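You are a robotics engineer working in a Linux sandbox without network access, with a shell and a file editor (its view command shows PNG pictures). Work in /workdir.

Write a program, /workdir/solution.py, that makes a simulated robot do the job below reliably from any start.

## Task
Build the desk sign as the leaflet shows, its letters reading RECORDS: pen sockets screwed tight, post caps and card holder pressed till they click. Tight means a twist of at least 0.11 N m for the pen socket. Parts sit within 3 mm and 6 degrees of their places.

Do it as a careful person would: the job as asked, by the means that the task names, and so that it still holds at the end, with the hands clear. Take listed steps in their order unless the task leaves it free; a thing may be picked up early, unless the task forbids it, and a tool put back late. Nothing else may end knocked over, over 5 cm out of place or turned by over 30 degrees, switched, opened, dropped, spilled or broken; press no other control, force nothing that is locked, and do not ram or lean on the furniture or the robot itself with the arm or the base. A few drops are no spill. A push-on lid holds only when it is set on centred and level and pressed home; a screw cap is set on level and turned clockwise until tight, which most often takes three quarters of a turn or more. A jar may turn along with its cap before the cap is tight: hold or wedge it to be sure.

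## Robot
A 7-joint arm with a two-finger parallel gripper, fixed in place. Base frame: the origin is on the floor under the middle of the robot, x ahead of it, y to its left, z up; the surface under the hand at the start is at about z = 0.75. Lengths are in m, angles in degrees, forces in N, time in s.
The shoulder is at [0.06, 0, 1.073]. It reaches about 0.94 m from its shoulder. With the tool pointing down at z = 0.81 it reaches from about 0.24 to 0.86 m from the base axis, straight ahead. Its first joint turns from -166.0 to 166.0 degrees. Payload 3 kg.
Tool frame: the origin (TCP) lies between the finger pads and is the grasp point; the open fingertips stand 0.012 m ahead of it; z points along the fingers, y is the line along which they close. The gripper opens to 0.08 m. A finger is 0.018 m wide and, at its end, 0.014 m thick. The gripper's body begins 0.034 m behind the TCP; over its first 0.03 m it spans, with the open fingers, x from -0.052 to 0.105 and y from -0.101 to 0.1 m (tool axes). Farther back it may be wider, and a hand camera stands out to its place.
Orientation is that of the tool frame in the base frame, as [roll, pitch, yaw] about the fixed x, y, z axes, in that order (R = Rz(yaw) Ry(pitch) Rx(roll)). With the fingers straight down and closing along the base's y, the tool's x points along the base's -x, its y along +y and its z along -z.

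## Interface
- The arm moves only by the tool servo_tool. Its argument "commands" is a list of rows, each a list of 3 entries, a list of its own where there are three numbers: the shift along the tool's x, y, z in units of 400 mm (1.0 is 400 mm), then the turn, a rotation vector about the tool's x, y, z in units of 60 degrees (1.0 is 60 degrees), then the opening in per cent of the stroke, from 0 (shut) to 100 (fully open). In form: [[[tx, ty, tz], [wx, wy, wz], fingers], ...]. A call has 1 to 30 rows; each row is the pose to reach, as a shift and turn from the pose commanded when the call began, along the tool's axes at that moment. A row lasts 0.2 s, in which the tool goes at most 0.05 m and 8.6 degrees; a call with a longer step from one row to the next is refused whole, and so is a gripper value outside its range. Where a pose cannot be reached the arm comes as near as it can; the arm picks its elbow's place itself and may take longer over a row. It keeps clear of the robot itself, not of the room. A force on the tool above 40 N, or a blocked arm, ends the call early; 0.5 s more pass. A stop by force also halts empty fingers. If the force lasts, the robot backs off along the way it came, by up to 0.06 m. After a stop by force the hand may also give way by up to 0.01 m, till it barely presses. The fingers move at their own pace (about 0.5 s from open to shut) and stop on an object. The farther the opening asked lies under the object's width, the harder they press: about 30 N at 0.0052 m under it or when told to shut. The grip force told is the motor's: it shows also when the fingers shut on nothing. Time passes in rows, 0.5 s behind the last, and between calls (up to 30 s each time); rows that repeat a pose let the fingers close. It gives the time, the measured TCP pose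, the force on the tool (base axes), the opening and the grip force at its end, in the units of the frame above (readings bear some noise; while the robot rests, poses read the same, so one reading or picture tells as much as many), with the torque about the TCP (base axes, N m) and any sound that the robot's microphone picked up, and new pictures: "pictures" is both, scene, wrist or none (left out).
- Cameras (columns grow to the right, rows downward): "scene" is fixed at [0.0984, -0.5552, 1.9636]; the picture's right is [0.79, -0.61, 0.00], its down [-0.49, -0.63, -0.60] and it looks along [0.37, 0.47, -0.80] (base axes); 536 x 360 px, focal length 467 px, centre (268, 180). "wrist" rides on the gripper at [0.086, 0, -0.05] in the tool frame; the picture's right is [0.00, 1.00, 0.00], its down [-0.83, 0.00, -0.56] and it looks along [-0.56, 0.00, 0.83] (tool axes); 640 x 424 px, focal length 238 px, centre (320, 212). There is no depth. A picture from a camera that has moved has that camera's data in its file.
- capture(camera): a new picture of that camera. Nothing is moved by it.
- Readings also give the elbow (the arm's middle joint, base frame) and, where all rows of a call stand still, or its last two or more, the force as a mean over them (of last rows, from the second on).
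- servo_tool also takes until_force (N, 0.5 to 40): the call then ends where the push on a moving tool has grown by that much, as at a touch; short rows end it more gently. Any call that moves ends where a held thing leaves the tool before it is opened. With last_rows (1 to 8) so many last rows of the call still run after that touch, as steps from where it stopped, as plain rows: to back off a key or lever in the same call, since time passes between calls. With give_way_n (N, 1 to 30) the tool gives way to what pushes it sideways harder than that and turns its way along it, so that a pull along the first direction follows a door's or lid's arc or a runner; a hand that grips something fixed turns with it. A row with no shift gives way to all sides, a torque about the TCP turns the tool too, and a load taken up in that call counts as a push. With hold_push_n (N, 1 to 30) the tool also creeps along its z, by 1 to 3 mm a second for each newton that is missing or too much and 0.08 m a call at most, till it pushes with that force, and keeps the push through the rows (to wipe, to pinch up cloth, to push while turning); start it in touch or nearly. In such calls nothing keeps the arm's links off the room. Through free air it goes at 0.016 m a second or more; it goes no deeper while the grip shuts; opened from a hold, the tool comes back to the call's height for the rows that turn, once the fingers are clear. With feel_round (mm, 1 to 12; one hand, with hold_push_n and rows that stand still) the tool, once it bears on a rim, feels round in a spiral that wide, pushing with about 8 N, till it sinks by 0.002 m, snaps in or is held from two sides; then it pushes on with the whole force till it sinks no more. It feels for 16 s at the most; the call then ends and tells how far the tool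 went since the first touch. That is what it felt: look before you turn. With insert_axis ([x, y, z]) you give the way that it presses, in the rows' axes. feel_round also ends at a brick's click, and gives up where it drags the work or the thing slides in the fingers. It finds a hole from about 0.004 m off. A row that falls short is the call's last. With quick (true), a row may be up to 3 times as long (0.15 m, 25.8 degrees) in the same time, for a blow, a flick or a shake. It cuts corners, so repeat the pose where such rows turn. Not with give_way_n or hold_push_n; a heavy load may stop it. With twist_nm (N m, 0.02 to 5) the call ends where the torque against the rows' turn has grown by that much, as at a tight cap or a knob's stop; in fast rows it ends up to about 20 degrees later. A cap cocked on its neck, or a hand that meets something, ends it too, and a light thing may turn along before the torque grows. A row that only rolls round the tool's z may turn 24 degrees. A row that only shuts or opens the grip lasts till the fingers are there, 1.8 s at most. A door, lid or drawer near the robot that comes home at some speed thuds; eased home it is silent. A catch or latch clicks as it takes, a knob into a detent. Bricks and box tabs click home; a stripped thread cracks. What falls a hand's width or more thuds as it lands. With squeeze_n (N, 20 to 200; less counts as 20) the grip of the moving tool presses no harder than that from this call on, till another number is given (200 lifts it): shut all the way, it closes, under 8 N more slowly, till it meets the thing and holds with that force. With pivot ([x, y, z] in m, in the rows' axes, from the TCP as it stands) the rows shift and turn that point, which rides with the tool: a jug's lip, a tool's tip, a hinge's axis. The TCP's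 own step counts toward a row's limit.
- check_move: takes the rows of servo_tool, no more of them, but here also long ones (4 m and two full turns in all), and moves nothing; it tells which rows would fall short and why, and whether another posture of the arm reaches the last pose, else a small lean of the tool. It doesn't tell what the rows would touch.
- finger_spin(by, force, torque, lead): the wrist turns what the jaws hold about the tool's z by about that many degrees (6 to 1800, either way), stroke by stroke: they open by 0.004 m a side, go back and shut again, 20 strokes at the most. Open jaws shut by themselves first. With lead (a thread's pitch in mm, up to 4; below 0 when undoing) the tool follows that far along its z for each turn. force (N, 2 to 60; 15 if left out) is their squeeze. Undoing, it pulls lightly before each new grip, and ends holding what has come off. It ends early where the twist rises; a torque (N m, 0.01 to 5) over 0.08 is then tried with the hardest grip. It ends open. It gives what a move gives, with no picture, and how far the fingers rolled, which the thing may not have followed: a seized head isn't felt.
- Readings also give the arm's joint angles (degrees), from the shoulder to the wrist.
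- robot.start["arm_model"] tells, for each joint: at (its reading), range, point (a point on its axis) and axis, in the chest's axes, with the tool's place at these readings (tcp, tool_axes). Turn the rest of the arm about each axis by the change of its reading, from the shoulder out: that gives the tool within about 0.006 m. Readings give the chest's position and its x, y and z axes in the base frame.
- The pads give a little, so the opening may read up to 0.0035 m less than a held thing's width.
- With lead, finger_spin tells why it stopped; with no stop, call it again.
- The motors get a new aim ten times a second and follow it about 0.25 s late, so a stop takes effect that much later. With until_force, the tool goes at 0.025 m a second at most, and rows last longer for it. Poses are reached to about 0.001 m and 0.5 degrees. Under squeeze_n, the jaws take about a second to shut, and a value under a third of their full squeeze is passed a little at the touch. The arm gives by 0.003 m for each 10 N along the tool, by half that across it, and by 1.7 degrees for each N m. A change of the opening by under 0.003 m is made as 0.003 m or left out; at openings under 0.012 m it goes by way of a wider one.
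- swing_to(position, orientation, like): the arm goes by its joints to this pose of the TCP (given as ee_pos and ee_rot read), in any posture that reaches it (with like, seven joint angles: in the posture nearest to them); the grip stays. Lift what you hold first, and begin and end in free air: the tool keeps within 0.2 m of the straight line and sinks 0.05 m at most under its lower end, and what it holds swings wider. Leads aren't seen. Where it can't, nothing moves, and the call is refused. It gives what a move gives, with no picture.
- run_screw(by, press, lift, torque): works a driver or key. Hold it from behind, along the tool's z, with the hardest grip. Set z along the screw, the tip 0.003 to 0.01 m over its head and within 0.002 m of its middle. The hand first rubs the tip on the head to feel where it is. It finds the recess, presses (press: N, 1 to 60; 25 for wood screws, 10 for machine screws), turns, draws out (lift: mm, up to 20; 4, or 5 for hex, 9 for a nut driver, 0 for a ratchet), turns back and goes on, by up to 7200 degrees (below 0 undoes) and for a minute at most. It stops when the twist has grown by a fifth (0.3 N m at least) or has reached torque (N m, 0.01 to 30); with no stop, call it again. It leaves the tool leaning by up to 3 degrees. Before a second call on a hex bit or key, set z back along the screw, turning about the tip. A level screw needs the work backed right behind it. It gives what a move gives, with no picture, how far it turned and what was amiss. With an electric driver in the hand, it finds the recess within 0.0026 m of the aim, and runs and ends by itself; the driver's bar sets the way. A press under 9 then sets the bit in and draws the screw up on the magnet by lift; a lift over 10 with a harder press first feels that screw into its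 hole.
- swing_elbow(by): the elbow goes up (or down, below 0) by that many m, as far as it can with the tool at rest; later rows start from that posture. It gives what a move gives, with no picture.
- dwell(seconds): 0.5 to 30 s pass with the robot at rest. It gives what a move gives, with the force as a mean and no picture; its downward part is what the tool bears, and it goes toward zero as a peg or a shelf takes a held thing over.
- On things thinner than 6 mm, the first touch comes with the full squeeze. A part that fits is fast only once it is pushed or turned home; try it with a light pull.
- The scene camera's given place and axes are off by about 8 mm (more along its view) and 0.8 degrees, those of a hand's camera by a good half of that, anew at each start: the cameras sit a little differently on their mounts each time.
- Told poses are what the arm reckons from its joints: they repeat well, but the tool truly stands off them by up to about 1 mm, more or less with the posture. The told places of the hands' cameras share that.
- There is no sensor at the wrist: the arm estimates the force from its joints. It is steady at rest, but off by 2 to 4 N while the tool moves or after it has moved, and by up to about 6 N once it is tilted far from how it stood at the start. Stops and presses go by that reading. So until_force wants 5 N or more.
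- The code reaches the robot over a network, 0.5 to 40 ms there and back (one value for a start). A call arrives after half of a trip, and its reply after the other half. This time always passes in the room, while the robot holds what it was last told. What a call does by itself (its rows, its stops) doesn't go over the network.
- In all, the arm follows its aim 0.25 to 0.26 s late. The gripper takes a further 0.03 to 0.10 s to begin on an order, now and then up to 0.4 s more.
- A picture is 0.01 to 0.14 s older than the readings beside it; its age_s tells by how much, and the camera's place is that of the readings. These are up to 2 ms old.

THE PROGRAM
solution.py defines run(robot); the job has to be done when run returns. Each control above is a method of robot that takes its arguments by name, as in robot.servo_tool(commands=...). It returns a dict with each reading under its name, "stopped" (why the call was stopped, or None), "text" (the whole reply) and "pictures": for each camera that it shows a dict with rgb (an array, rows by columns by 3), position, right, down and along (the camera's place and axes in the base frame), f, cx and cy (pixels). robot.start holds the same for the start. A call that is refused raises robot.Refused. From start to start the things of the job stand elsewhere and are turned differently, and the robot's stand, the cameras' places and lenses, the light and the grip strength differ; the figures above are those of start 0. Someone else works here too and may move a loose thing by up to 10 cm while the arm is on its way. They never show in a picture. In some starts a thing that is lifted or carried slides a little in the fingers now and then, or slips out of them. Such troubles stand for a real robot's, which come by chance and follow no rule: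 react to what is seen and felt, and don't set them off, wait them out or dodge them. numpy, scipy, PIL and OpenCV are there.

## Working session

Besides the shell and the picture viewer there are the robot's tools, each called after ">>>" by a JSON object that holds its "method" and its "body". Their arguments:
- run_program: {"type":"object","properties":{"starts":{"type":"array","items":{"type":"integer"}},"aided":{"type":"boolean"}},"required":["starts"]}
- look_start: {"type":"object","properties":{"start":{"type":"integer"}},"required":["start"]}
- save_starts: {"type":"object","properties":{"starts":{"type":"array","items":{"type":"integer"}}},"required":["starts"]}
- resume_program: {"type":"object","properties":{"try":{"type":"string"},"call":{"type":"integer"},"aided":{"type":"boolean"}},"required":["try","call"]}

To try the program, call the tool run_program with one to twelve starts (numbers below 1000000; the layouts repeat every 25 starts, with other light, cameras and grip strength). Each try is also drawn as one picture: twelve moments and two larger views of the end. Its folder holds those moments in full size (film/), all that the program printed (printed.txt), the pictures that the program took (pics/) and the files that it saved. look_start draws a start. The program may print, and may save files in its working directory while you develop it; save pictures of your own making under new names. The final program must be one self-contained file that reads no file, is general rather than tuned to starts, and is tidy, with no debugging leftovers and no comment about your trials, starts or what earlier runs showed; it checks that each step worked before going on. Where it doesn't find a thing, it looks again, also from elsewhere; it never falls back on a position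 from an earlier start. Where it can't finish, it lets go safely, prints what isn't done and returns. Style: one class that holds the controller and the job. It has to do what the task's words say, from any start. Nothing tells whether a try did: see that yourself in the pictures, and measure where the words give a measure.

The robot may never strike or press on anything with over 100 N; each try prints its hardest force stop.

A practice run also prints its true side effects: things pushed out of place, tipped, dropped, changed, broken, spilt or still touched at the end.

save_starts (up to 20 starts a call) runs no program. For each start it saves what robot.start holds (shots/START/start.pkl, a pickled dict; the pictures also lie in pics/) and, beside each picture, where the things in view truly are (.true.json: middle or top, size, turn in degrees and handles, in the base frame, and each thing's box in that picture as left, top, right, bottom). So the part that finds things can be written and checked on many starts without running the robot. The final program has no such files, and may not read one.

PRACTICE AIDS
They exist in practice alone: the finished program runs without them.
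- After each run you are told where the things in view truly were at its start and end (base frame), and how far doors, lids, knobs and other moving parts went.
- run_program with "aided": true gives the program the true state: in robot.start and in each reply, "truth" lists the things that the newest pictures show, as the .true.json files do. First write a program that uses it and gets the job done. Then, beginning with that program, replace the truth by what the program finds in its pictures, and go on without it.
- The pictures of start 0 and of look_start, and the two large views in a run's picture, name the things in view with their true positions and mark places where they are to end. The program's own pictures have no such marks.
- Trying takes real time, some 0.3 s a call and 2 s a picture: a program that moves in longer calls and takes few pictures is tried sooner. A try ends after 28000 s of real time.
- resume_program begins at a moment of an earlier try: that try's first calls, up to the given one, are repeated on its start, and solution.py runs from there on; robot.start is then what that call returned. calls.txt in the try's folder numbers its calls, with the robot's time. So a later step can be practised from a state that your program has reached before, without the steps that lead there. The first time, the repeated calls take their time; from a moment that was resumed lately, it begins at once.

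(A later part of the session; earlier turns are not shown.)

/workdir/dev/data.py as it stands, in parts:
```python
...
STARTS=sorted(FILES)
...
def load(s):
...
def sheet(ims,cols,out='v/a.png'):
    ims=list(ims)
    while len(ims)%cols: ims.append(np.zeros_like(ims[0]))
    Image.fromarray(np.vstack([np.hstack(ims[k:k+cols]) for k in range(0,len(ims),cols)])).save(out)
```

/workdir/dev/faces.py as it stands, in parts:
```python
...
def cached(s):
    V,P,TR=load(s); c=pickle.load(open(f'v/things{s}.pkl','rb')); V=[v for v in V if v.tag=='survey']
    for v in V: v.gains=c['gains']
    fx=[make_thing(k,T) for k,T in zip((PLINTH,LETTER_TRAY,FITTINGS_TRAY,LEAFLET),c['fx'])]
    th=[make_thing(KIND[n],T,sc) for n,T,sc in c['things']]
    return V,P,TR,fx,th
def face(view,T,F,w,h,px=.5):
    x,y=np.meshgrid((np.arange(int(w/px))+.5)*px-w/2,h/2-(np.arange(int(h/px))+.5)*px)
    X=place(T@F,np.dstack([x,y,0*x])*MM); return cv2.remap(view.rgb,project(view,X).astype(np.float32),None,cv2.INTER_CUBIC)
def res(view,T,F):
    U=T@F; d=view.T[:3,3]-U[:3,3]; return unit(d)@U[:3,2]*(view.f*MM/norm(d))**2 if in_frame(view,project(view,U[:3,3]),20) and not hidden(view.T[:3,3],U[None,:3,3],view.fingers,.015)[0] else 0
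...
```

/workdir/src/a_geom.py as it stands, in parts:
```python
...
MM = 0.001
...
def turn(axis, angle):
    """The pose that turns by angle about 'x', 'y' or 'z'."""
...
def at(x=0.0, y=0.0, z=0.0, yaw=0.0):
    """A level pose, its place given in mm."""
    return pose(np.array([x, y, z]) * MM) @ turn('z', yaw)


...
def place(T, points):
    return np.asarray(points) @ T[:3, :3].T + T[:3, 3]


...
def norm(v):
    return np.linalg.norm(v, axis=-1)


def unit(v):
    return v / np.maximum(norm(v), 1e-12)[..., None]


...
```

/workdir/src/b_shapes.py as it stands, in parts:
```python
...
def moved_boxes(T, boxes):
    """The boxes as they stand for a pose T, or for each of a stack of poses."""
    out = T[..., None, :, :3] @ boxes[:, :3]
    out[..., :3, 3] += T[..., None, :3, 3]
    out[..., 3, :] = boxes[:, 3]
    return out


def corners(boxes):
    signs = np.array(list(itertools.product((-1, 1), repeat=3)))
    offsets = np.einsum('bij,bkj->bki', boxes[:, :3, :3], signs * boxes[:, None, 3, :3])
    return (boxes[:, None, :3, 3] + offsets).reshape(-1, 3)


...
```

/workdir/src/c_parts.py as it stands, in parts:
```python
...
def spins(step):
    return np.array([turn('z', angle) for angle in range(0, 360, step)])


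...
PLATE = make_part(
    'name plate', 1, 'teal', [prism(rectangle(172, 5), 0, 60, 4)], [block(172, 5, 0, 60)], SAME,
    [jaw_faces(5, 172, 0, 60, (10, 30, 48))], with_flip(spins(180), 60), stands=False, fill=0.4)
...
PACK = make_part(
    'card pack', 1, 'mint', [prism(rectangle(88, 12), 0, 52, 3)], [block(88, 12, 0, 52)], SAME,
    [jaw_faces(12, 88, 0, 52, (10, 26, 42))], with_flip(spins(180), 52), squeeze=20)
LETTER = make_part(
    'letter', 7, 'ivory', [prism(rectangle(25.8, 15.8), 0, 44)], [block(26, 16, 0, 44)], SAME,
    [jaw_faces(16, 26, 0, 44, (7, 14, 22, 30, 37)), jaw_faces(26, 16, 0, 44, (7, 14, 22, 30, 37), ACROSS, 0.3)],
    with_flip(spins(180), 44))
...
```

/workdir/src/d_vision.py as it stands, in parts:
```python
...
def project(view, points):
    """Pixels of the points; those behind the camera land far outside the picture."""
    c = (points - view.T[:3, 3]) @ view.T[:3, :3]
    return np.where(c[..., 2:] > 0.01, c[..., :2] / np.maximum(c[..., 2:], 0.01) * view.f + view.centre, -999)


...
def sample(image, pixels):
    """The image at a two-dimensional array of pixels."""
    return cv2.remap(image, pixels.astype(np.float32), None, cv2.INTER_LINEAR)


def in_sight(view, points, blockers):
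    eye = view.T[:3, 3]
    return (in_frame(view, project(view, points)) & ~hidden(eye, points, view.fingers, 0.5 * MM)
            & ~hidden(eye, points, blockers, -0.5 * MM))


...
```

View /workdir/v/a.png

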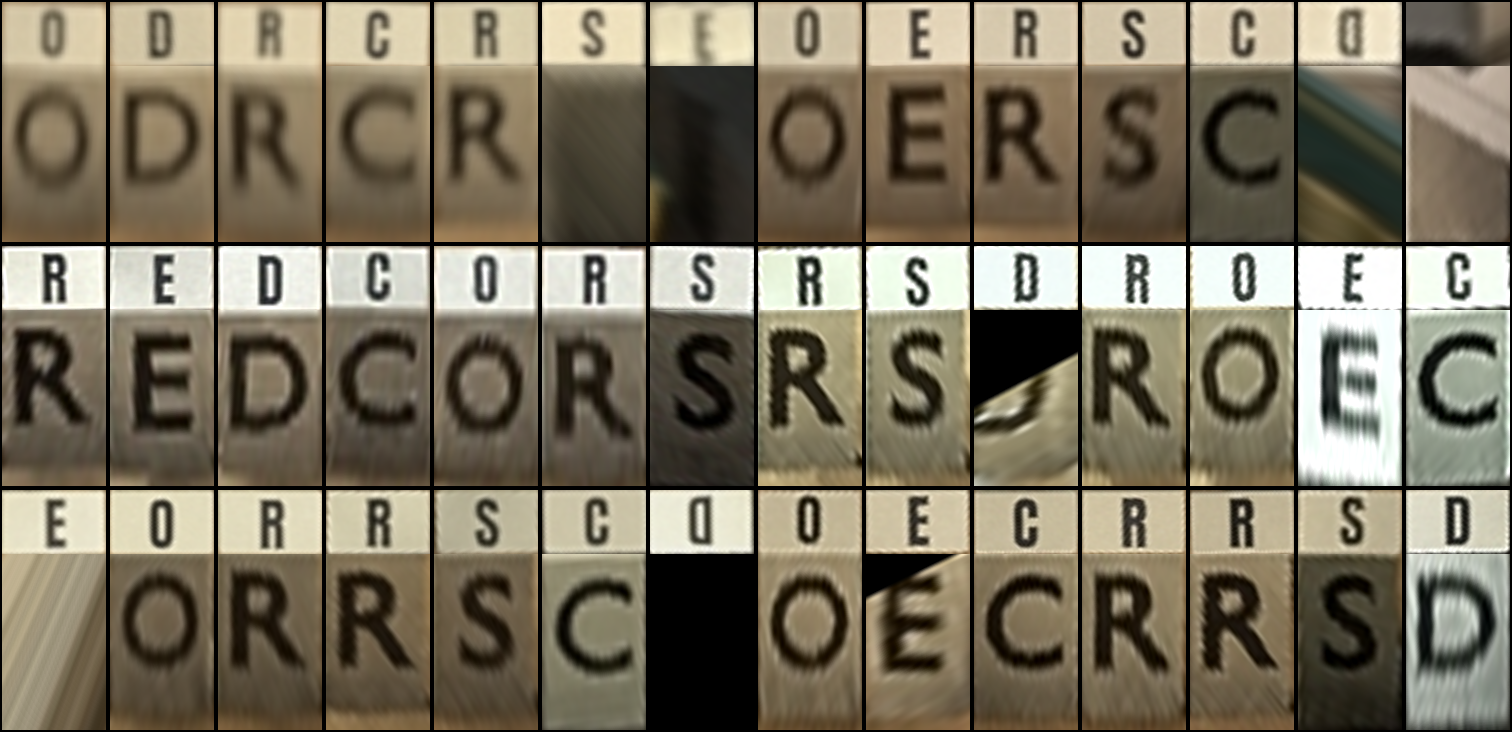

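```bash
cd /workdir; cat > src/g_read.py <<'E'

# ---------------------------------------------------------------- reading the parts
# A part's outline leaves open which way round it is. Its print and its holes tell that.

WORD = 'RECORDS'
DOT = 0.5       # mm between the points at which a printed face is looked up


def arc(x, y, rx, ry, start, end):
    a = np.radians(np.linspace(start, end, 16))
    return list(zip(x + rx * np.cos(a), y + ry * np.sin(a)))


def strokes(letter, bend):
    """A letter as lines in a square from -1 to 1; bend is the height of its round corners."""
    high, half = 1 - bend, min(bend, 0.5)
    return {
        'O': [arc(0, high, 1, bend, 0, 180) + arc(0, -high, 1, bend, 180, 360) + [(1, high)]],
        'C': [arc(0.1, high, 1.1, bend, 40 * bend, 180) + arc(0.1, -high, 1.1, bend, 180, 360 - 40 * bend)],
        'D': [[(-1, -1), (-1, 1)] + arc(-0.2, high, 1.2, bend, 90, 0) + arc(-0.2, -high, 1.2, bend, 0, -90) + [(-1, -1)]],
        'E': [[(1, 1), (-1, 1), (-1, -1), (1, -1)], [(-1, 0.05), (0.85, 0.05)]],
        'R': [[(-1, -1), (-1, 1)] + arc(-0.3, 0.52, 1.3 - 0.6 * bend, 0.48, 90, -90) + [(-1, 0.04)], [(0.6 - bend, 0), (1, -1)]],
        'S': [arc(0, 1 - half, 1, half, 45 * bend, 225) + arc(0, half - 1, 1, half, 45, -180 + 45 * bend)]}[letter]


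def inked(lines, scale, thick, size):
    """The lines, scaled and drawn with a pen that is so thick, on a patch of that size (all in mm)."""
    patch = np.zeros((4 * int(size[1] / DOT), 4 * int(size[0] / DOT)), np.uint8)
    lines = [np.int32((np.array(line) * scale * [0.5, -0.5] + np.array(size) / 2) * 4 / DOT) for line in lines]
    cv2.polylines(patch, lines, False, 255, round(4 * thick / DOT))
    return cv2.resize(patch.astype(np.float32), None, fx=0.25, fy=0.25, interpolation=cv2.INTER_AREA)


FRONT_WIDTHS = {'R': 15.5, 'E': 11.5, 'C': 15.5, 'O': 16, 'D': 15.5, 'S': 10.5}
LETTER.labels = list(FRONT_WIDTHS)
LETTER.prints = [
    (at(0, -7.9, 26) @ turn('x', 90), [inked(strokes(c, 1), (w, 20.5), 3.4, (22, 28)) for c, w in FRONT_WIDTHS.items()]),
    (at(0, 0, 44), [inked(strokes(c, 0.4), (4.2, 10.4), 1.8, (10, 13)) for c in FRONT_WIDTHS])]


def print_evidence(view, frame, patches, blockers):
    """For each patch of ink, how much a face in the picture speaks for it or against it."""
    sight = view.T[:3, 3] - frame[:3, 3]
    pixel, facing = norm(sight) / view.f / MM, unit(sight) @ frame[:3, 2]
    rows, columns = np.array(patches[0].shape) + 4
    x, y = np.meshgrid(np.arange(columns) - columns / 2 + 0.5, rows / 2 - 0.5 - np.arange(rows))
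    X = place(frame, np.dstack([x, y, 0 * x]) * DOT * MM)
    if facing < 0.2 or in_sight(view, X[2::5, 2::5].reshape(-1, 3), blockers).mean() < 0.9:
        return np.zeros(len(patches))
    seen = sample(view.rgb, project(view, X)).mean(2).astype(np.float32)
    seen /= -np.percentile(seen, 80) - 1
    agreed = []
    for patch in patches:
        patch = cv2.GaussianBlur(patch, (0, 0), 0.6 * pixel / np.sqrt(facing) / DOT)
        agreed.append(cv2.matchTemplate(seen, patch, cv2.TM_CCOEFF_NORMED).max())
    agreed = np.maximum(agreed, 0) ** 2 * seen.var() / (seen.var() + 0.04 ** 2)
    return min(facing / pixel ** 2, 1) * (-np.log(1.02 - agreed) - 0.4)


def evidence(kind, T, view, blockers):
    """What a picture says for each way round that a part may be, and for each of its labels."""
    out = np.zeros((len(kind.alike), len(kind.labels)))
    for row, way in zip(out, kind.alike):
        for frame, patches in kind.prints:
            row += print_evidence(view, T @ way @ frame, patches, blockers)
    return out
E
cat > dev/t2.py <<'E'
exec(open('dev/faces.py').read().split("if __name__=='__main__':\n    S_")[0])
ims=[]
for s in map(int,sys.argv[1:]):
    V,P,TR,fx,th=cached(s); out=[]
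    for t in th:
        if t.kind is LETTER:
            W=np.vstack([moved_boxes(o.T,o.kind.boxes) for o in fx+th if o is not t])
            e=sum(evidence(LETTER,t.T,v,W) for v in V); i,j=np.unravel_index(e.argmax(),e.shape)
            lab=np.sort(e.max(0)); way=np.sort(e.max(1))
            out.append(f'{LETTER.labels[j]}{i}{"" if abs(t.T[2,2])>.9 else "L"}:{lab[-1]:.1f}/{lab[-1]-lab[-2]:.1f}/{way[-1]-way[-2]:.1f}')
    print(s,sorted(o[0] for o in out)==sorted(WORD),' '.join(out),flush=True)
E
export OMP_NUM_THREADS=1; (python dev/t2.py 0 1 2 3 4 5 6 7 8 9 10 > v/o1 &  python dev/t2.py 11 13 14 15 17 18 19 20 21 23 24 > v/o2; wait); cat v/o1 v/o2
```

```text
0 False O0:2.1/0.6/0.3 D0:3.3/0.1/0.5 R0:3.5/2.5/1.8 O0:1.8/0.0/0.0 R0:4.8/3.6/2.6 S0:2.1/1.3/0.0 E0:0.8/0.4/0.4
1 False O0:2.8/1.0/0.6 E0:5.2/3.8/4.3 R0:5.8/3.9/3.3 S0:3.7/2.8/0.6 O0:1.7/0.2/0.2 O1:1.8/0.1/0.1 R1L:0.3/0.3/0.3
2 False R0:5.4/3.5/3.4 E0:5.1/3.8/4.4 D0:4.8/0.6/1.0 O0:2.1/0.2/0.0 O0:2.3/0.7/0.5 R0:2.9/1.9/1.8 S0:1.9/1.4/0.2
3 False E0:4.3/3.3/3.8 R0:4.3/2.6/2.6 O0:2.2/0.6/0.6 O0:2.0/0.3/0.1 R0:2.6/1.6/1.6 O0:1.8/0.1/0.2 S1:1.8/1.4/0.4
4 True R0:5.0/3.7/2.6 E0:3.4/2.6/2.7 C0:0.8/0.0/0.1 D0:3.2/0.2/0.4 O0:2.4/0.6/0.1 S0:2.1/1.2/0.1 R1:1.8/1.4/0.6
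5 False R0:4.9/3.5/3.0 O0:2.1/0.2/0.0 O0:2.6/0.8/0.5 D0:3.5/0.2/0.6 R0:3.6/2.4/2.1 S1:2.3/1.7/0.3 E1:1.1/0.8/0.8
6 False O0:2.7/0.8/0.7 O0:2.2/0.1/0.2 R0:3.4/2.4/2.2 R0:2.2/1.4/1.2 S0:2.0/1.4/0.4 E0:1.8/1.2/1.5 O0:1.7/0.1/0.0
7 False E0:3.3/2.6/2.8 R0:5.4/4.1/3.2 D0:3.7/0.3/0.5 S0:2.1/1.6/0.4 O0:1.4/0.5/0.3 R0:2.2/1.9/1.3 R0L:0.0/0.0/0.0
8 False O0:2.7/0.9/0.6 D0:5.4/0.6/0.9 R0:3.5/2.4/2.3 S0:3.1/2.3/0.5 O1:1.6/0.3/0.0 R1L:0.0/0.0/0.0 E0:1.6/1.1/1.3
9 False O0:1.3/0.5/0.5 D0:4.9/0.4/0.7 E0:3.8/2.8/3.0 R0:3.2/2.8/2.4 O0:1.4/0.2/0.0 S0:1.8/1.0/0.1 R0L:0.0/0.0/0.3
10 False R0:5.2/4.0/3.0 E0:3.5/2.7/2.7 R0:2.6/2.0/1.4 S0:1.1/0.8/0.2 O0:1.0/0.2/0.1 R0L:0.0/0.0/0.0
11 False R0:4.8/3.3/3.0 D0:4.5/0.7/0.9 R0:2.8/1.8/1.7 S1:1.8/1.3/0.2 O1:1.5/0.4/0.0 O0:1.3/0.4/0.2 E1:1.3/0.9/1.0
13 False R0:3.1/1.6/1.6 S0:3.9/3.4/1.0 D0:3.7/0.6/1.0 R0:3.8/2.6/2.5 O0:3.2/1.0/0.6 E0:2.4/1.6/2.0 O0:1.9/0.1/0.2
14 True E0:4.4/3.1/4.1 O0:4.8/1.5/1.0 R0:5.9/4.1/3.8 R0:4.9/3.4/3.0 S0:4.5/3.5/1.0 C0:3.1/0.2/0.7 D1:4.0/0.6/0.8
15 False O0:2.0/0.7/0.8 E0:3.0/2.2/2.9 O0:2.9/0.4/0.6 R0:3.4/2.4/2.4 R0:4.3/2.7/2.7 S0:2.2/1.7/0.6 D0:4.5/0.1/0.4
17 False D0:4.7/0.5/1.0 R0:5.0/3.5/3.4 O0:3.9/1.2/0.8 S0:3.4/2.6/0.8 O0:2.3/0.1/0.4 E1:2.5/1.7/2.0 R0:3.1/1.7/1.6
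18 False E0:4.3/3.0/3.8 O0:2.8/0.1/0.5 O0:3.9/1.1/0.8 R0:5.2/3.8/3.3 D0:4.7/0.7/1.4 R1L:2.8/2.8/2.8 S1:1.5/1.0/0.3
19 False E0:3.7/2.6/3.4 O0:2.7/0.4/0.5 D0:2.9/0.5/0.9 R0:3.6/2.6/2.6 O0:3.4/1.1/0.8 R1:3.8/2.3/1.9 S0:2.4/1.8/0.6
20 False O0:3.3/1.1/0.7 E0:3.7/2.6/3.4 D0:3.1/0.5/0.9 R0:4.2/3.2/3.0 S0:1.5/1.1/0.3 O1:1.5/0.3/0.3 R1:4.3/2.8/2.4
21 False O0:3.6/1.0/0.8 D0:4.8/0.4/1.1 R0:4.8/3.8/2.5 R0:5.5/4.2/3.0 O1:1.5/0.2/0.2 E1:2.3/1.5/1.7 S1:3.1/2.1/0.8
23 False O0:2.3/0.1/0.4 R0:4.3/2.7/2.8 D0:3.8/0.5/1.2 R0:3.9/2.8/2.6 O1:4.5/1.3/0.8 S1:2.3/1.7/0.4 E0:3.0/2.0/2.6
24 False O0:4.1/1.2/0.9 D0:5.9/0.8/1.6 O0:3.0/0.0/0.6 R0:5.5/3.9/3.5 S0:4.9/3.9/1.3 R0L:0.0/0.0/0.0 R0:3.8/2.5/2.2
```

```bash
cd /workdir; cat > dev/t3.py <<'E'
exec(open('dev/faces.py').read().split("if __name__=='__main__':\n    S_")[0])
from scipy.optimize import linear_sum_assignment
D=[]
for s in STARTS:
    if s in (1,7,8,9,10,12,16,22,24,3,6,11): continue
    V,P,TR,fx,th=cached(s); L=[t for t in th if t.kind is LETTER]; E=[];Ws=[]
    for t in L:
        W=np.vstack([moved_boxes(o.T,o.kind.boxes) for o in fx+th if o is not t]); Ws.append(W)
        E.append(sum(evidence(LETTER,t.T,v,W) for v in V))
    M=np.array([[e[:,LETTER.labels.index(c)].max() for c in WORD] for e in E]); r,c=linear_sum_assignment(-M)
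    for i,j in zip(r,c):
        T=L[i].T@LETTER.alike[E[i][:,LETTER.labels.index(WORD[j])].argmax()]
        for k,(frame,patches) in enumerate(LETTER.prints):
            for v in V:
                if print_evidence(v,T@frame,patches,Ws[i]).max()>.1:
                    U=T@frame; d=v.T[:3,3]-U[:3,3]
                    D.append((WORD[j],k,face(v,T,frame,*((26,32),(16,16))[k],.25).mean(2),norm(d)/v.f/MM,unit(d)@U[:3,2]))
pickle.dump(D,open('v/glyphs.pkl','wb'))
E
export OMP_NUM_THREADS=1; python dev/t3.py; cat > dev/t4.py <<'E'
exec(open('dev/data.py').read())
D=pickle.load(open('v/glyphs.pkl','rb')); ims=[]; means={}
for k in (0,1):
    for j,c in enumerate(LETTER.labels):
        A=sorted([d for d in D if d[:2]==(c,k)],key=lambda d:d[3]**2/d[4])[:16]; A=[(d[2]/np.percentile(d[2],80)).astype(np.float32) for d in A]; m=np.mean(A,0)
        for it in range(3):
            B=[]
            for a in A:
                r=cv2.matchTemplate(np.pad(a,6,mode='edge'),m,cv2.TM_CCOEFF_NORMED); y,x=np.unravel_index(r.argmax(),r.shape); B.append(np.pad(a,6,mode='edge')[y:y+a.shape[0],x:x+a.shape[1]])
            m=np.mean(B,0)
        means[c,k]=m
        t=cv2.resize(LETTER.prints[k][1][j],None,fx=2,fy=2,interpolation=cv2.INTER_CUBIC); py,px=(np.array(m.shape)-t.shape)//2; t=np.pad(t,((py,py),(px,px)))
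        f=2*(k+1); im=cv2.resize(np.dstack([m*220]*3).clip(0,255).astype(np.uint8),None,fx=f,fy=f,interpolation=cv2.INTER_CUBIC); t=cv2.resize(t,None,fx=f,fy=f,interpolation=cv2.INTER_CUBIC)
        cv2.drawContours(im,cv2.findContours((t>128).astype(np.uint8),cv2.RETR_LIST,cv2.CHAIN_APPROX_NONE)[0],-1,(255,0,0),1)
        ims.append(np.pad(im,((0,0),(0,256-im.shape[1]),(0,0))))
pickle.dump(means,open('v/glyphmeans.pkl','wb')); sheet(ims,6)
E
python dev/t4.py
```

```text
(no output)
```

View /workdir/v/a.png

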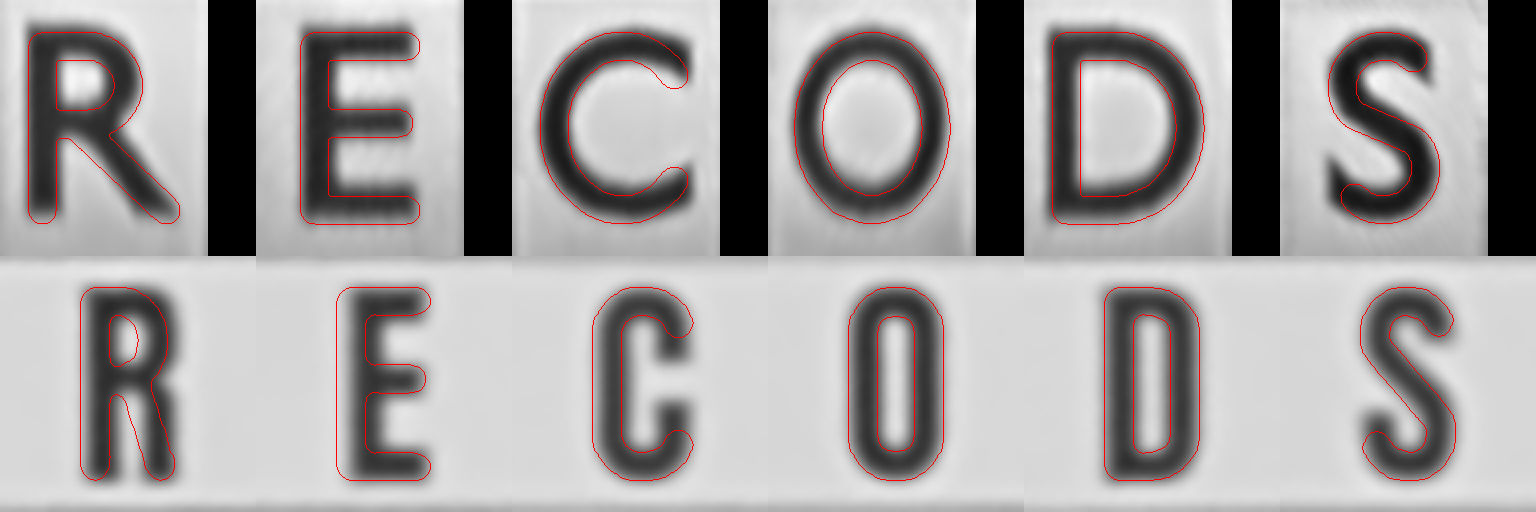

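```bash
cd /workdir; python - <<'E'
import pickle,cv2,numpy as np
M=pickle.load(open('v/glyphmeans.pkl','rb'))
for k,(cell,w,h) in enumerate(((1.6,14,16),(0.75,10,17))):
    rows=['']*h
    for c in 'RECODS':
        m=M[c,k]; m=m/cv2.GaussianBlur(cv2.dilate(m,np.ones((25,25))),(0,0),8); lo=np.percentile(m,3)
        b=(cv2.resize(m,None,fx=4,fy=4,interpolation=cv2.INTER_CUBIC)<(lo+0.95)/2).astype(np.float32); H,W=b.shape
        hh,ww=int(round(h*cell*16)),int(round(w*cell*16)); b=b[(H-hh)//2:(H-hh)//2+hh,(W-ww)//2:(W-ww)//2+ww]
        b=cv2.resize(b,(w,h),interpolation=cv2.INTER_AREA)
        for y in range(h): rows[y]+=''.join('.:+#'[int(round(3*v))] for v in b[y])+' '
    print('\n'.join(r.strip() for r in rows))
E
```

```text
.#####+:...... ..:++++++#+... ......:+++:... .....:++:..... .++++++::..... .....::+:.....
.#######+..... ..:########... ....:#######:. ...:######:... :########+.... ....+#####:...
.###::###:.... ..:##++++++... ...+####+###+. ..+###++###:.. :###++#####... ...+######+...
.##+...##+.... ..:##:........ ..+##+....:++. ..##+....##+.. :##.....+##+.. ...##+..:++...
.##+...##+.... ..+##......... .:##+......... .+#+......##:. :##......+##.. ...##:........
.##+..:##+.... ..+##:........ .+#+.......... .##:......+#+. :##.......##:. ...###:.......
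.###+####..... ..+###++++:... .##+.......... .##.......:#+. :##.......+#+. ...:###+......
.#######:..... ..:#######+... .##:.......... :##.......:#+. :##.......+#+. ....+####:....
.###+###+..... ..+###++++:... .##:.......... .##.......:#+. :##.......+#+. .....:####....
.##+..###:.... ..+##:........ .##+.......... .##:......+#+. :##.......##:. .......+##+...
.##+..:###.... ..:##......... .+##.......... .+#+......##:. :##......:##.. ........+##...
.##+...:##+... ..:##:........ ..###......:+. .:##:....+##.. :##.....:##+.. ..:#....+##...
.##+....+##:.. ..+##+::::+... ..:###+:::+##. ..+###++###:.. :##+:++####... ..:##:::##+...
.##+.....###.. ..+########:.. ...:########+. ...+######:... :########+.... ..:#######:...
.++:.....:++:. ..:########... ....:++###+:.. ....:+#++:.... :######+:..... ...:+####:....
.............. .............. .............. .............. .............. ..............
..:::+:... ...:::::.. ....:::... ...:++:... ..:::::... ...::::...
.:######:. ..+#####:. ..:####+.. ..+####+.. .+#####+.. ..+####+..
.:######+. ..+#####:. ..######+. .:######:. .+######:. .:######:.
.:##:.+##. ..+##+::.. .:##+:###. .+##.:##+. .+##..##+. .:##::##+.
.:##..:##. ..+##..... .:##..+##. .+#+..+#+. .+#+..##+. .+##..:+:.
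.:##..+##. ..+##..... .:##..+##. .+#+..+#+. .+#+..+#+. .:##:.....
.:##+:##+. ..+##:.... .:##..:+:. .+#+..+#+. .+#+..+#+. ..###:....
.:######:. ..+####+.. .:##...... .+#+..+#+. .+#+..+#+. ..:###:...
.:######.. ..+#####.. .:##...... .+#+..+#+. .+#+..+#+. ...:###:..
.:##+:##+. ..+##++:.. .:##...... .+#+..+#+. .+#+..+#+. ....:###..
.:##..+#+. ..+##..... .:##..:#+. .+#+..+#+. .+#+..+#+. .....:##+.
.:##..+#+. ..+#+..... .:##..+##. .+#+..+#+. .+#+..+#+. .:#+..##+.
.:##..+#+. ..+#+..... .:##..+##. .+##..##+. .+#+..+#+. .+##..+#+.
.:##..+#+. ..+##:.... .:##+:###. .+##::##+. .+##..##+. .:##::##+.
.:##:.+##. ..+#####:. ..######+. .:######:. .+######:. .:######:.
.:##:.+##. ..+#####:. ..:#####.. ..:####:.. .+#####+.. ..+####+..
..++..:+:. ...++++:.. ....:+:... ....::.... .:++++:... ....:::...
```

```bash
cd /workdir; cat > dev/t5.py <<'E'
exec(open('dev/faces.py').read().split("if __name__=='__main__':\n    S_")[0])
ims=[]
for s in (13,14,18):
    V,P,TR,fx,th=cached(s); V=load(s)[0]
    for kind,w,h,d in ((PLATE,172,60,2.5),(PACK,88,52,6)):
        t=[t for t in th if t.kind is kind][0]
        for way in spins(180):
            F=way@at(0,-d,h/2)@turn('x',90); v=max(V,key=lambda v:res(v,t.T,F)); im=face(v,t.T,F,w,h,w/344); ims.append(np.pad(im,((0,210-len(im)),(0,4),(0,0))))
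sheet(ims,4)
E
OMP_NUM_THREADS=1 python dev/t5.py
```

```text
(no output)
```

View /workdir/v/a.png

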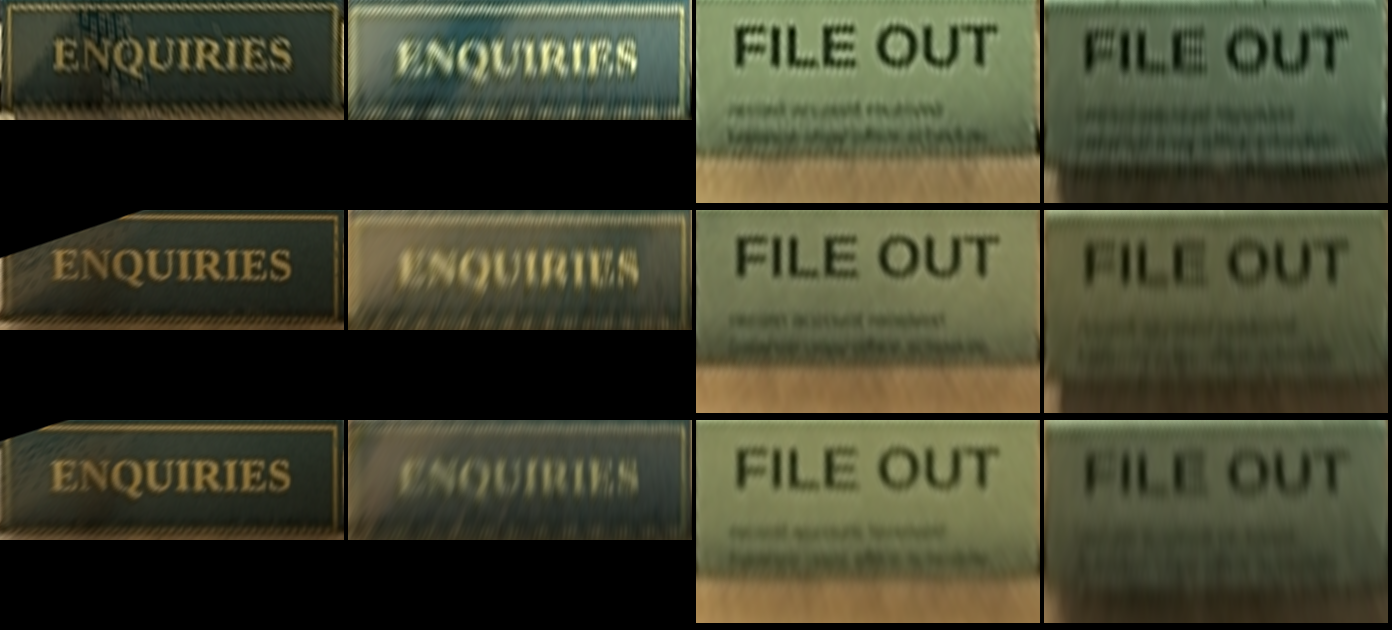

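```bash
cd /workdir; python - <<'E'
exec(open('dev/faces.py').read().split("if __name__=='__main__':\n    S_")[0])
V,P,TR,fx,th=cached(14); t=[t for t in th if t.kind is PACK][0]; F=at(0,-6,40)@turn('x',90); v=max(V,key=lambda v:res(v,t.T,F))
m=face(v,t.T,F,72,14,.125).mean(2).astype(np.float32); b=(m<.72*np.percentile(m,80)).astype(np.float32); b=cv2.resize(b,(36,7),interpolation=cv2.INTER_AREA)
print('\n'.join(''.join('.:+#'[int(round(3*v))] for v in r) for r in b))
E
cat > src/g_read.py <<'E'

# ---------------------------------------------------------------- reading the parts
# A part's outline leaves open which way round it is. Its print and its holes tell that.

WORD = 'RECORDS'
DOT = 0.5       # mm between the points at which a printed face is looked up


def inks(drawing, cell):
    """The patches of ink that a drawing shows side by side, its cells so many mm wide."""
    patches = zip(*(line.split() for line in drawing.strip().splitlines()))
    patches = [np.float32([['.:+#'.index(c) for c in row] for row in patch]) for patch in patches]
    return [cv2.resize(patch, None, fx=cell / DOT, fy=cell / DOT) for patch in patches]


LETTER.labels = 'RECODS'
LETTER.prints = [(at(0, -7.9, 26) @ turn('x', 90), inks("""
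    .#####+:...... ..:++++++#+... ......:+++:... .....:++:..... .++++++::..... .....::+:.....
    .#######+..... ..:########... ....:#######:. ...:######:... :########+.... ....+#####:...
    .###::###:.... ..:##++++++... ...+####+###+. ..+###++###:.. :###++#####... ...+######+...
    .##+...##+.... ..:##:........ ..+##+....:++. ..##+....##+.. :##.....+##+.. ...##+..:++...
    .##+...##+.... ..+##......... .:##+......... .+#+......##:. :##......+##.. ...##:........
    .##+..:##+.... ..+##:........ .+#+.......... .##:......+#+. :##.......##:. ...###:.......
    .###+####..... ..+###++++:... .##+.......... .##.......:#+. :##.......+#+. ...:###+......
    .#######:..... ..:#######+... .##:.......... :##.......:#+. :##.......+#+. ....+####:....
    .###+###+..... ..+###++++:... .##:.......... .##.......:#+. :##.......+#+. .....:####....
    .##+..###:.... ..+##:........ .##+.......... .##:......+#+. :##.......##:. .......+##+...
    .##+..:###.... ..:##......... .+##.......... .+#+......##:. :##......:##.. ........+##...
    .##+...:##+... ..:##:........ ..###......:+. .:##:....+##.. :##.....:##+.. ..:#....+##...
    .##+....+##:.. ..+##+::::+... ..:###+:::+##. ..+###++###:.. :##+:++####... ..:##:::##+...
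    .##+.....###.. ..+########:.. ...:########+. ...+######:... :########+.... ..:#######:...
    .++:.....:++:. ..:########... ....:++###+:.. ....:+#++:.... :######+:..... ...:+####:....
    .............. .............. .............. .............. .............. ..............
    """, 1.6)), (at(0, 0, 44), inks("""
    ..:::+:... ...:::::.. ....:::... ...:++:... ..:::::... ...::::...
    .:######:. ..+#####:. ..:####+.. ..+####+.. .+#####+.. ..+####+..
    .:######+. ..+#####:. ..######+. .:######:. .+######:. .:######:.
    .:##:.+##. ..+##+::.. .:##+:###. .+##.:##+. .+##..##+. .:##::##+.
    .:##..:##. ..+##..... .:##..+##. .+#+..+#+. .+#+..##+. .+##..:+:.
    .:##..+##. ..+##..... .:##..+##. .+#+..+#+. .+#+..+#+. .:##:.....
    .:##+:##+. ..+##:.... .:##..:+:. .+#+..+#+. .+#+..+#+. ..###:....
    .:######:. ..+####+.. .:##...... .+#+..+#+. .+#+..+#+. ..:###:...
    .:######.. ..+#####.. .:##...... .+#+..+#+. .+#+..+#+. ...:###:..
    .:##+:##+. ..+##++:.. .:##...... .+#+..+#+. .+#+..+#+. ....:###..
    .:##..+#+. ..+##..... .:##..:#+. .+#+..+#+. .+#+..+#+. .....:##+.
    .:##..+#+. ..+#+..... .:##..+##. .+#+..+#+. .+#+..+#+. .:#+..##+.
    .:##..+#+. ..+#+..... .:##..+##. .+##..##+. .+#+..+#+. .+##..+#+.
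    .:##..+#+. ..+##:.... .:##+:###. .+##::##+. .+##..##+. .:##::##+.
    .:##:.+##. ..+#####:. ..######+. .:######:. .+######:. .:######:.
    .:##:.+##. ..+#####:. ..:#####.. ..:####:.. .+#####+.. ..+####+..
    ..++..:+:. ...++++:.. ....:+:... ....::.... .:++++:... ....:::...
    """, 0.75))]


def sharpened(image, blur):
    return cv2.GaussianBlur(image, (0, 0), blur) - cv2.GaussianBlur(image, (0, 0), 2.0 / DOT)


def print_evidence(view, frame, patches, blockers):
    """For each patch of ink, how much a face in the picture speaks for it or against it."""
    sight = view.T[:3, 3] - frame[:3, 3]
    pixel, facing = norm(sight) / view.f / MM, unit(sight) @ frame[:3, 2]
    rows, columns = np.array(patches[0].shape) + 4
    x, y = np.meshgrid(np.arange(columns) - columns / 2 + 0.5, rows / 2 - 0.5 - np.arange(rows))
    X = place(frame, np.dstack([x, y, 0 * x]) * DOT * MM)
    if facing < 0.2 or in_sight(view, X[2::5, 2::5].reshape(-1, 3), blockers).mean() < 0.9:
        return np.zeros(len(patches))
    seen = sample(view.rgb, project(view, X)).mean(2).astype(np.float32)
    seen = sharpened(-seen / (np.percentile(seen, 80) + 1), 0.5)
    blur = min(0.5 * pixel / np.sqrt(facing), 1.5) / DOT
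    agreed = [cv2.matchTemplate(seen, sharpened(np.pad(patch, 2), blur)[2:-2, 2:-2], cv2.TM_CCOEFF_NORMED).max()
              for patch in patches]
    agreed = np.maximum(agreed, 0) ** 2 * seen.var() / (seen.var() + 0.015 ** 2)
    return min(facing / pixel ** 2, 1) * (-np.log(1.02 - agreed) - 0.4)


def evidence(kind, T, view, blockers):
    """What a picture says for each way round that a part may be, and for each of its labels."""
    out = np.zeros((len(kind.alike), len(kind.labels)))
    for row, way in zip(out, kind.alike):
        for frame, patches in kind.prints:
            row += print_evidence(view, T @ way @ frame, patches, blockers)
    return out
E
export OMP_NUM_THREADS=1; (python dev/t2.py 0 1 2 3 4 5 6 7 8 9 10 > v/o1 &  python dev/t2.py 11 13 14 15 17 18 19 20 21 23 24 > v/o2; wait); cat v/o1 v/o2
```

```text
....................................
.+#++:#.#...+#++:...++++.+:.:#:+#++.
.+:..:#.#...++.....++..+:+:.:#..#...
.+#++:#.#...+###:..++..+++:.:#..#...
.#+:::#.#...++.....++..#:++.:+..#...
.#:..:#.###++##++...+##+.:#+#:..#...
..........:...::.....:.....:........
0 True O0:2.5/0.6/0.4 D0:3.7/0.8/1.0 R0:3.1/2.7/2.3 C0:3.9/1.9/2.0 R0:4.1/3.6/3.1 S1:3.3/2.9/1.2 E0:1.0/1.0/1.0
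1 True O0:3.5/1.1/0.7 E0:7.3/7.3/7.3 R0:6.6/5.4/4.9 S0:5.3/4.8/2.7 C0:4.7/2.8/3.1 D1:2.3/0.2/0.3 R1L:0.2/0.2/0.2
2 True R0:7.1/5.8/5.6 E0:6.8/6.8/6.8 D0:5.6/1.8/1.9 C0:4.6/2.1/2.1 O0:3.3/0.8/0.4 R0:4.0/3.1/3.1 S0:3.1/2.8/1.3
3 True E0:5.7/5.5/5.7 R0:5.6/4.4/4.3 O0:2.7/0.5/0.6 C0:3.7/1.4/1.5 R0:3.2/2.5/2.3 D0:1.9/0.3/0.5 S1:2.8/2.6/1.7
4 True R0:4.4/4.0/3.5 E0:6.4/6.4/6.4 C0:1.9/1.2/1.3 D0:4.3/0.7/0.7 O0:3.4/1.1/0.1 S0:2.8/2.7/0.8 R1:0.5/0.5/0.5
5 True R0:5.0/4.1/3.7 C0:5.1/2.8/2.8 O0:3.9/1.2/0.5 D0:4.2/1.1/1.3 R0:4.4/3.7/3.4 S1:4.2/3.9/2.1 E1:2.1/2.1/2.0
6 True O0:3.5/0.6/0.6 C0:4.6/2.2/2.2 R0:4.4/3.7/3.5 R0:1.8/1.5/1.3 S0:3.7/3.3/2.0 E0:3.0/2.9/3.0 D1:1.9/0.5/0.3
7 False E0:6.7/6.7/6.7 R0:6.3/5.5/5.2 D0:5.9/1.3/1.5 S0:3.8/3.6/1.8 O0:2.3/0.7/0.2 R0:2.4/2.3/1.8 R0L:0.0/0.0/0.0
8 True O0:2.9/0.5/0.6 D0:6.5/2.4/2.3 R0:3.7/3.0/2.8 S0:4.8/4.3/2.5 C0:3.4/1.6/1.6 R1L:0.0/0.0/0.0 E0:2.5/2.5/2.5
9 True O0:1.3/0.5/0.4 D0:5.1/0.7/0.8 E0:5.8/5.8/5.8 R0:1.7/1.5/1.3 C0:3.2/1.8/2.1 S0:3.1/2.8/1.6 R0L:0.0/0.0/0.2
10 False R0:4.6/4.3/3.8 E0:5.6/5.6/5.6 R0:2.4/2.2/2.0 S0:1.6/1.4/0.7 C0:2.1/1.1/1.2 R0L:0.0/0.0/0.0
11 True R0:6.3/5.4/4.9 D0:5.7/2.0/2.1 R0:4.1/3.3/3.2 S1:2.8/2.4/1.0 C0:2.7/0.6/0.6 O0:1.6/0.4/0.1 E1:2.2/2.2/2.2
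13 True R0:4.8/3.6/3.8 S0:5.4/5.3/2.7 D0:4.5/1.6/1.8 R0:5.0/4.2/4.0 O0:4.7/1.2/0.7 E0:4.7/4.5/4.7 C0:4.5/2.4/2.6
14 True E0:6.5/6.5/6.6 O0:6.2/1.2/1.3 R0:6.9/5.8/5.6 R0:5.9/4.9/4.7 S0:6.5/6.0/3.0 C0:7.6/4.6/5.0 D1:4.5/1.2/1.4
15 True O0:2.1/0.5/0.8 E0:4.1/4.0/4.1 C0:5.8/2.5/3.1 R0:3.8/3.0/3.0 R0:5.4/4.2/4.2 S0:3.7/3.5/2.4 D0:5.2/1.4/1.5
17 True D0:5.9/2.1/2.2 R0:6.4/5.3/5.3 O0:4.8/0.9/0.9 S0:5.7/5.3/2.7 C0:5.7/3.2/3.4 E1:4.2/4.1/4.2 R0:3.6/2.5/2.5
18 True E0:6.7/6.7/6.7 C0:7.3/4.6/5.0 O0:5.0/1.4/0.8 R0:5.6/4.8/4.5 D0:5.3/1.8/2.3 R1L:3.4/3.4/3.4 S0:2.1/1.8/0.9
19 True E0:5.9/5.7/5.9 C0:5.6/2.5/2.9 D0:3.0/1.1/1.4 R0:4.4/3.8/3.8 O0:3.9/1.1/0.8 R1:4.3/3.1/2.9 S0:4.3/3.9/2.3
20 True O0:4.2/1.2/0.6 E0:6.5/6.3/6.6 D0:4.1/1.5/1.9 R0:4.4/3.9/3.7 S0:2.6/2.3/1.3 C1:3.0/1.4/1.6 R1:5.1/4.0/3.9
21 True O0:4.2/1.4/0.5 D0:5.3/0.7/1.1 R0:4.2/3.7/3.4 R0:4.2/3.9/3.3 C1:3.8/2.4/2.6 E1:4.4/4.4/4.4 S1:4.2/4.1/2.3
23 True C0:5.0/2.5/2.8 R0:5.8/4.6/4.6 D0:4.1/1.4/1.7 R0:4.3/3.7/3.4 O1:6.3/1.4/0.9 S1:4.1/3.9/2.2 E0:4.9/4.7/4.9
24 False O0:5.0/0.8/0.9 D0:7.2/2.5/3.0 C0:6.8/3.5/4.1 R0:6.8/5.6/5.6 S0:7.9/7.5/4.2 R0L:0.0/0.0/0.0 R0:4.8/3.7/3.7
```

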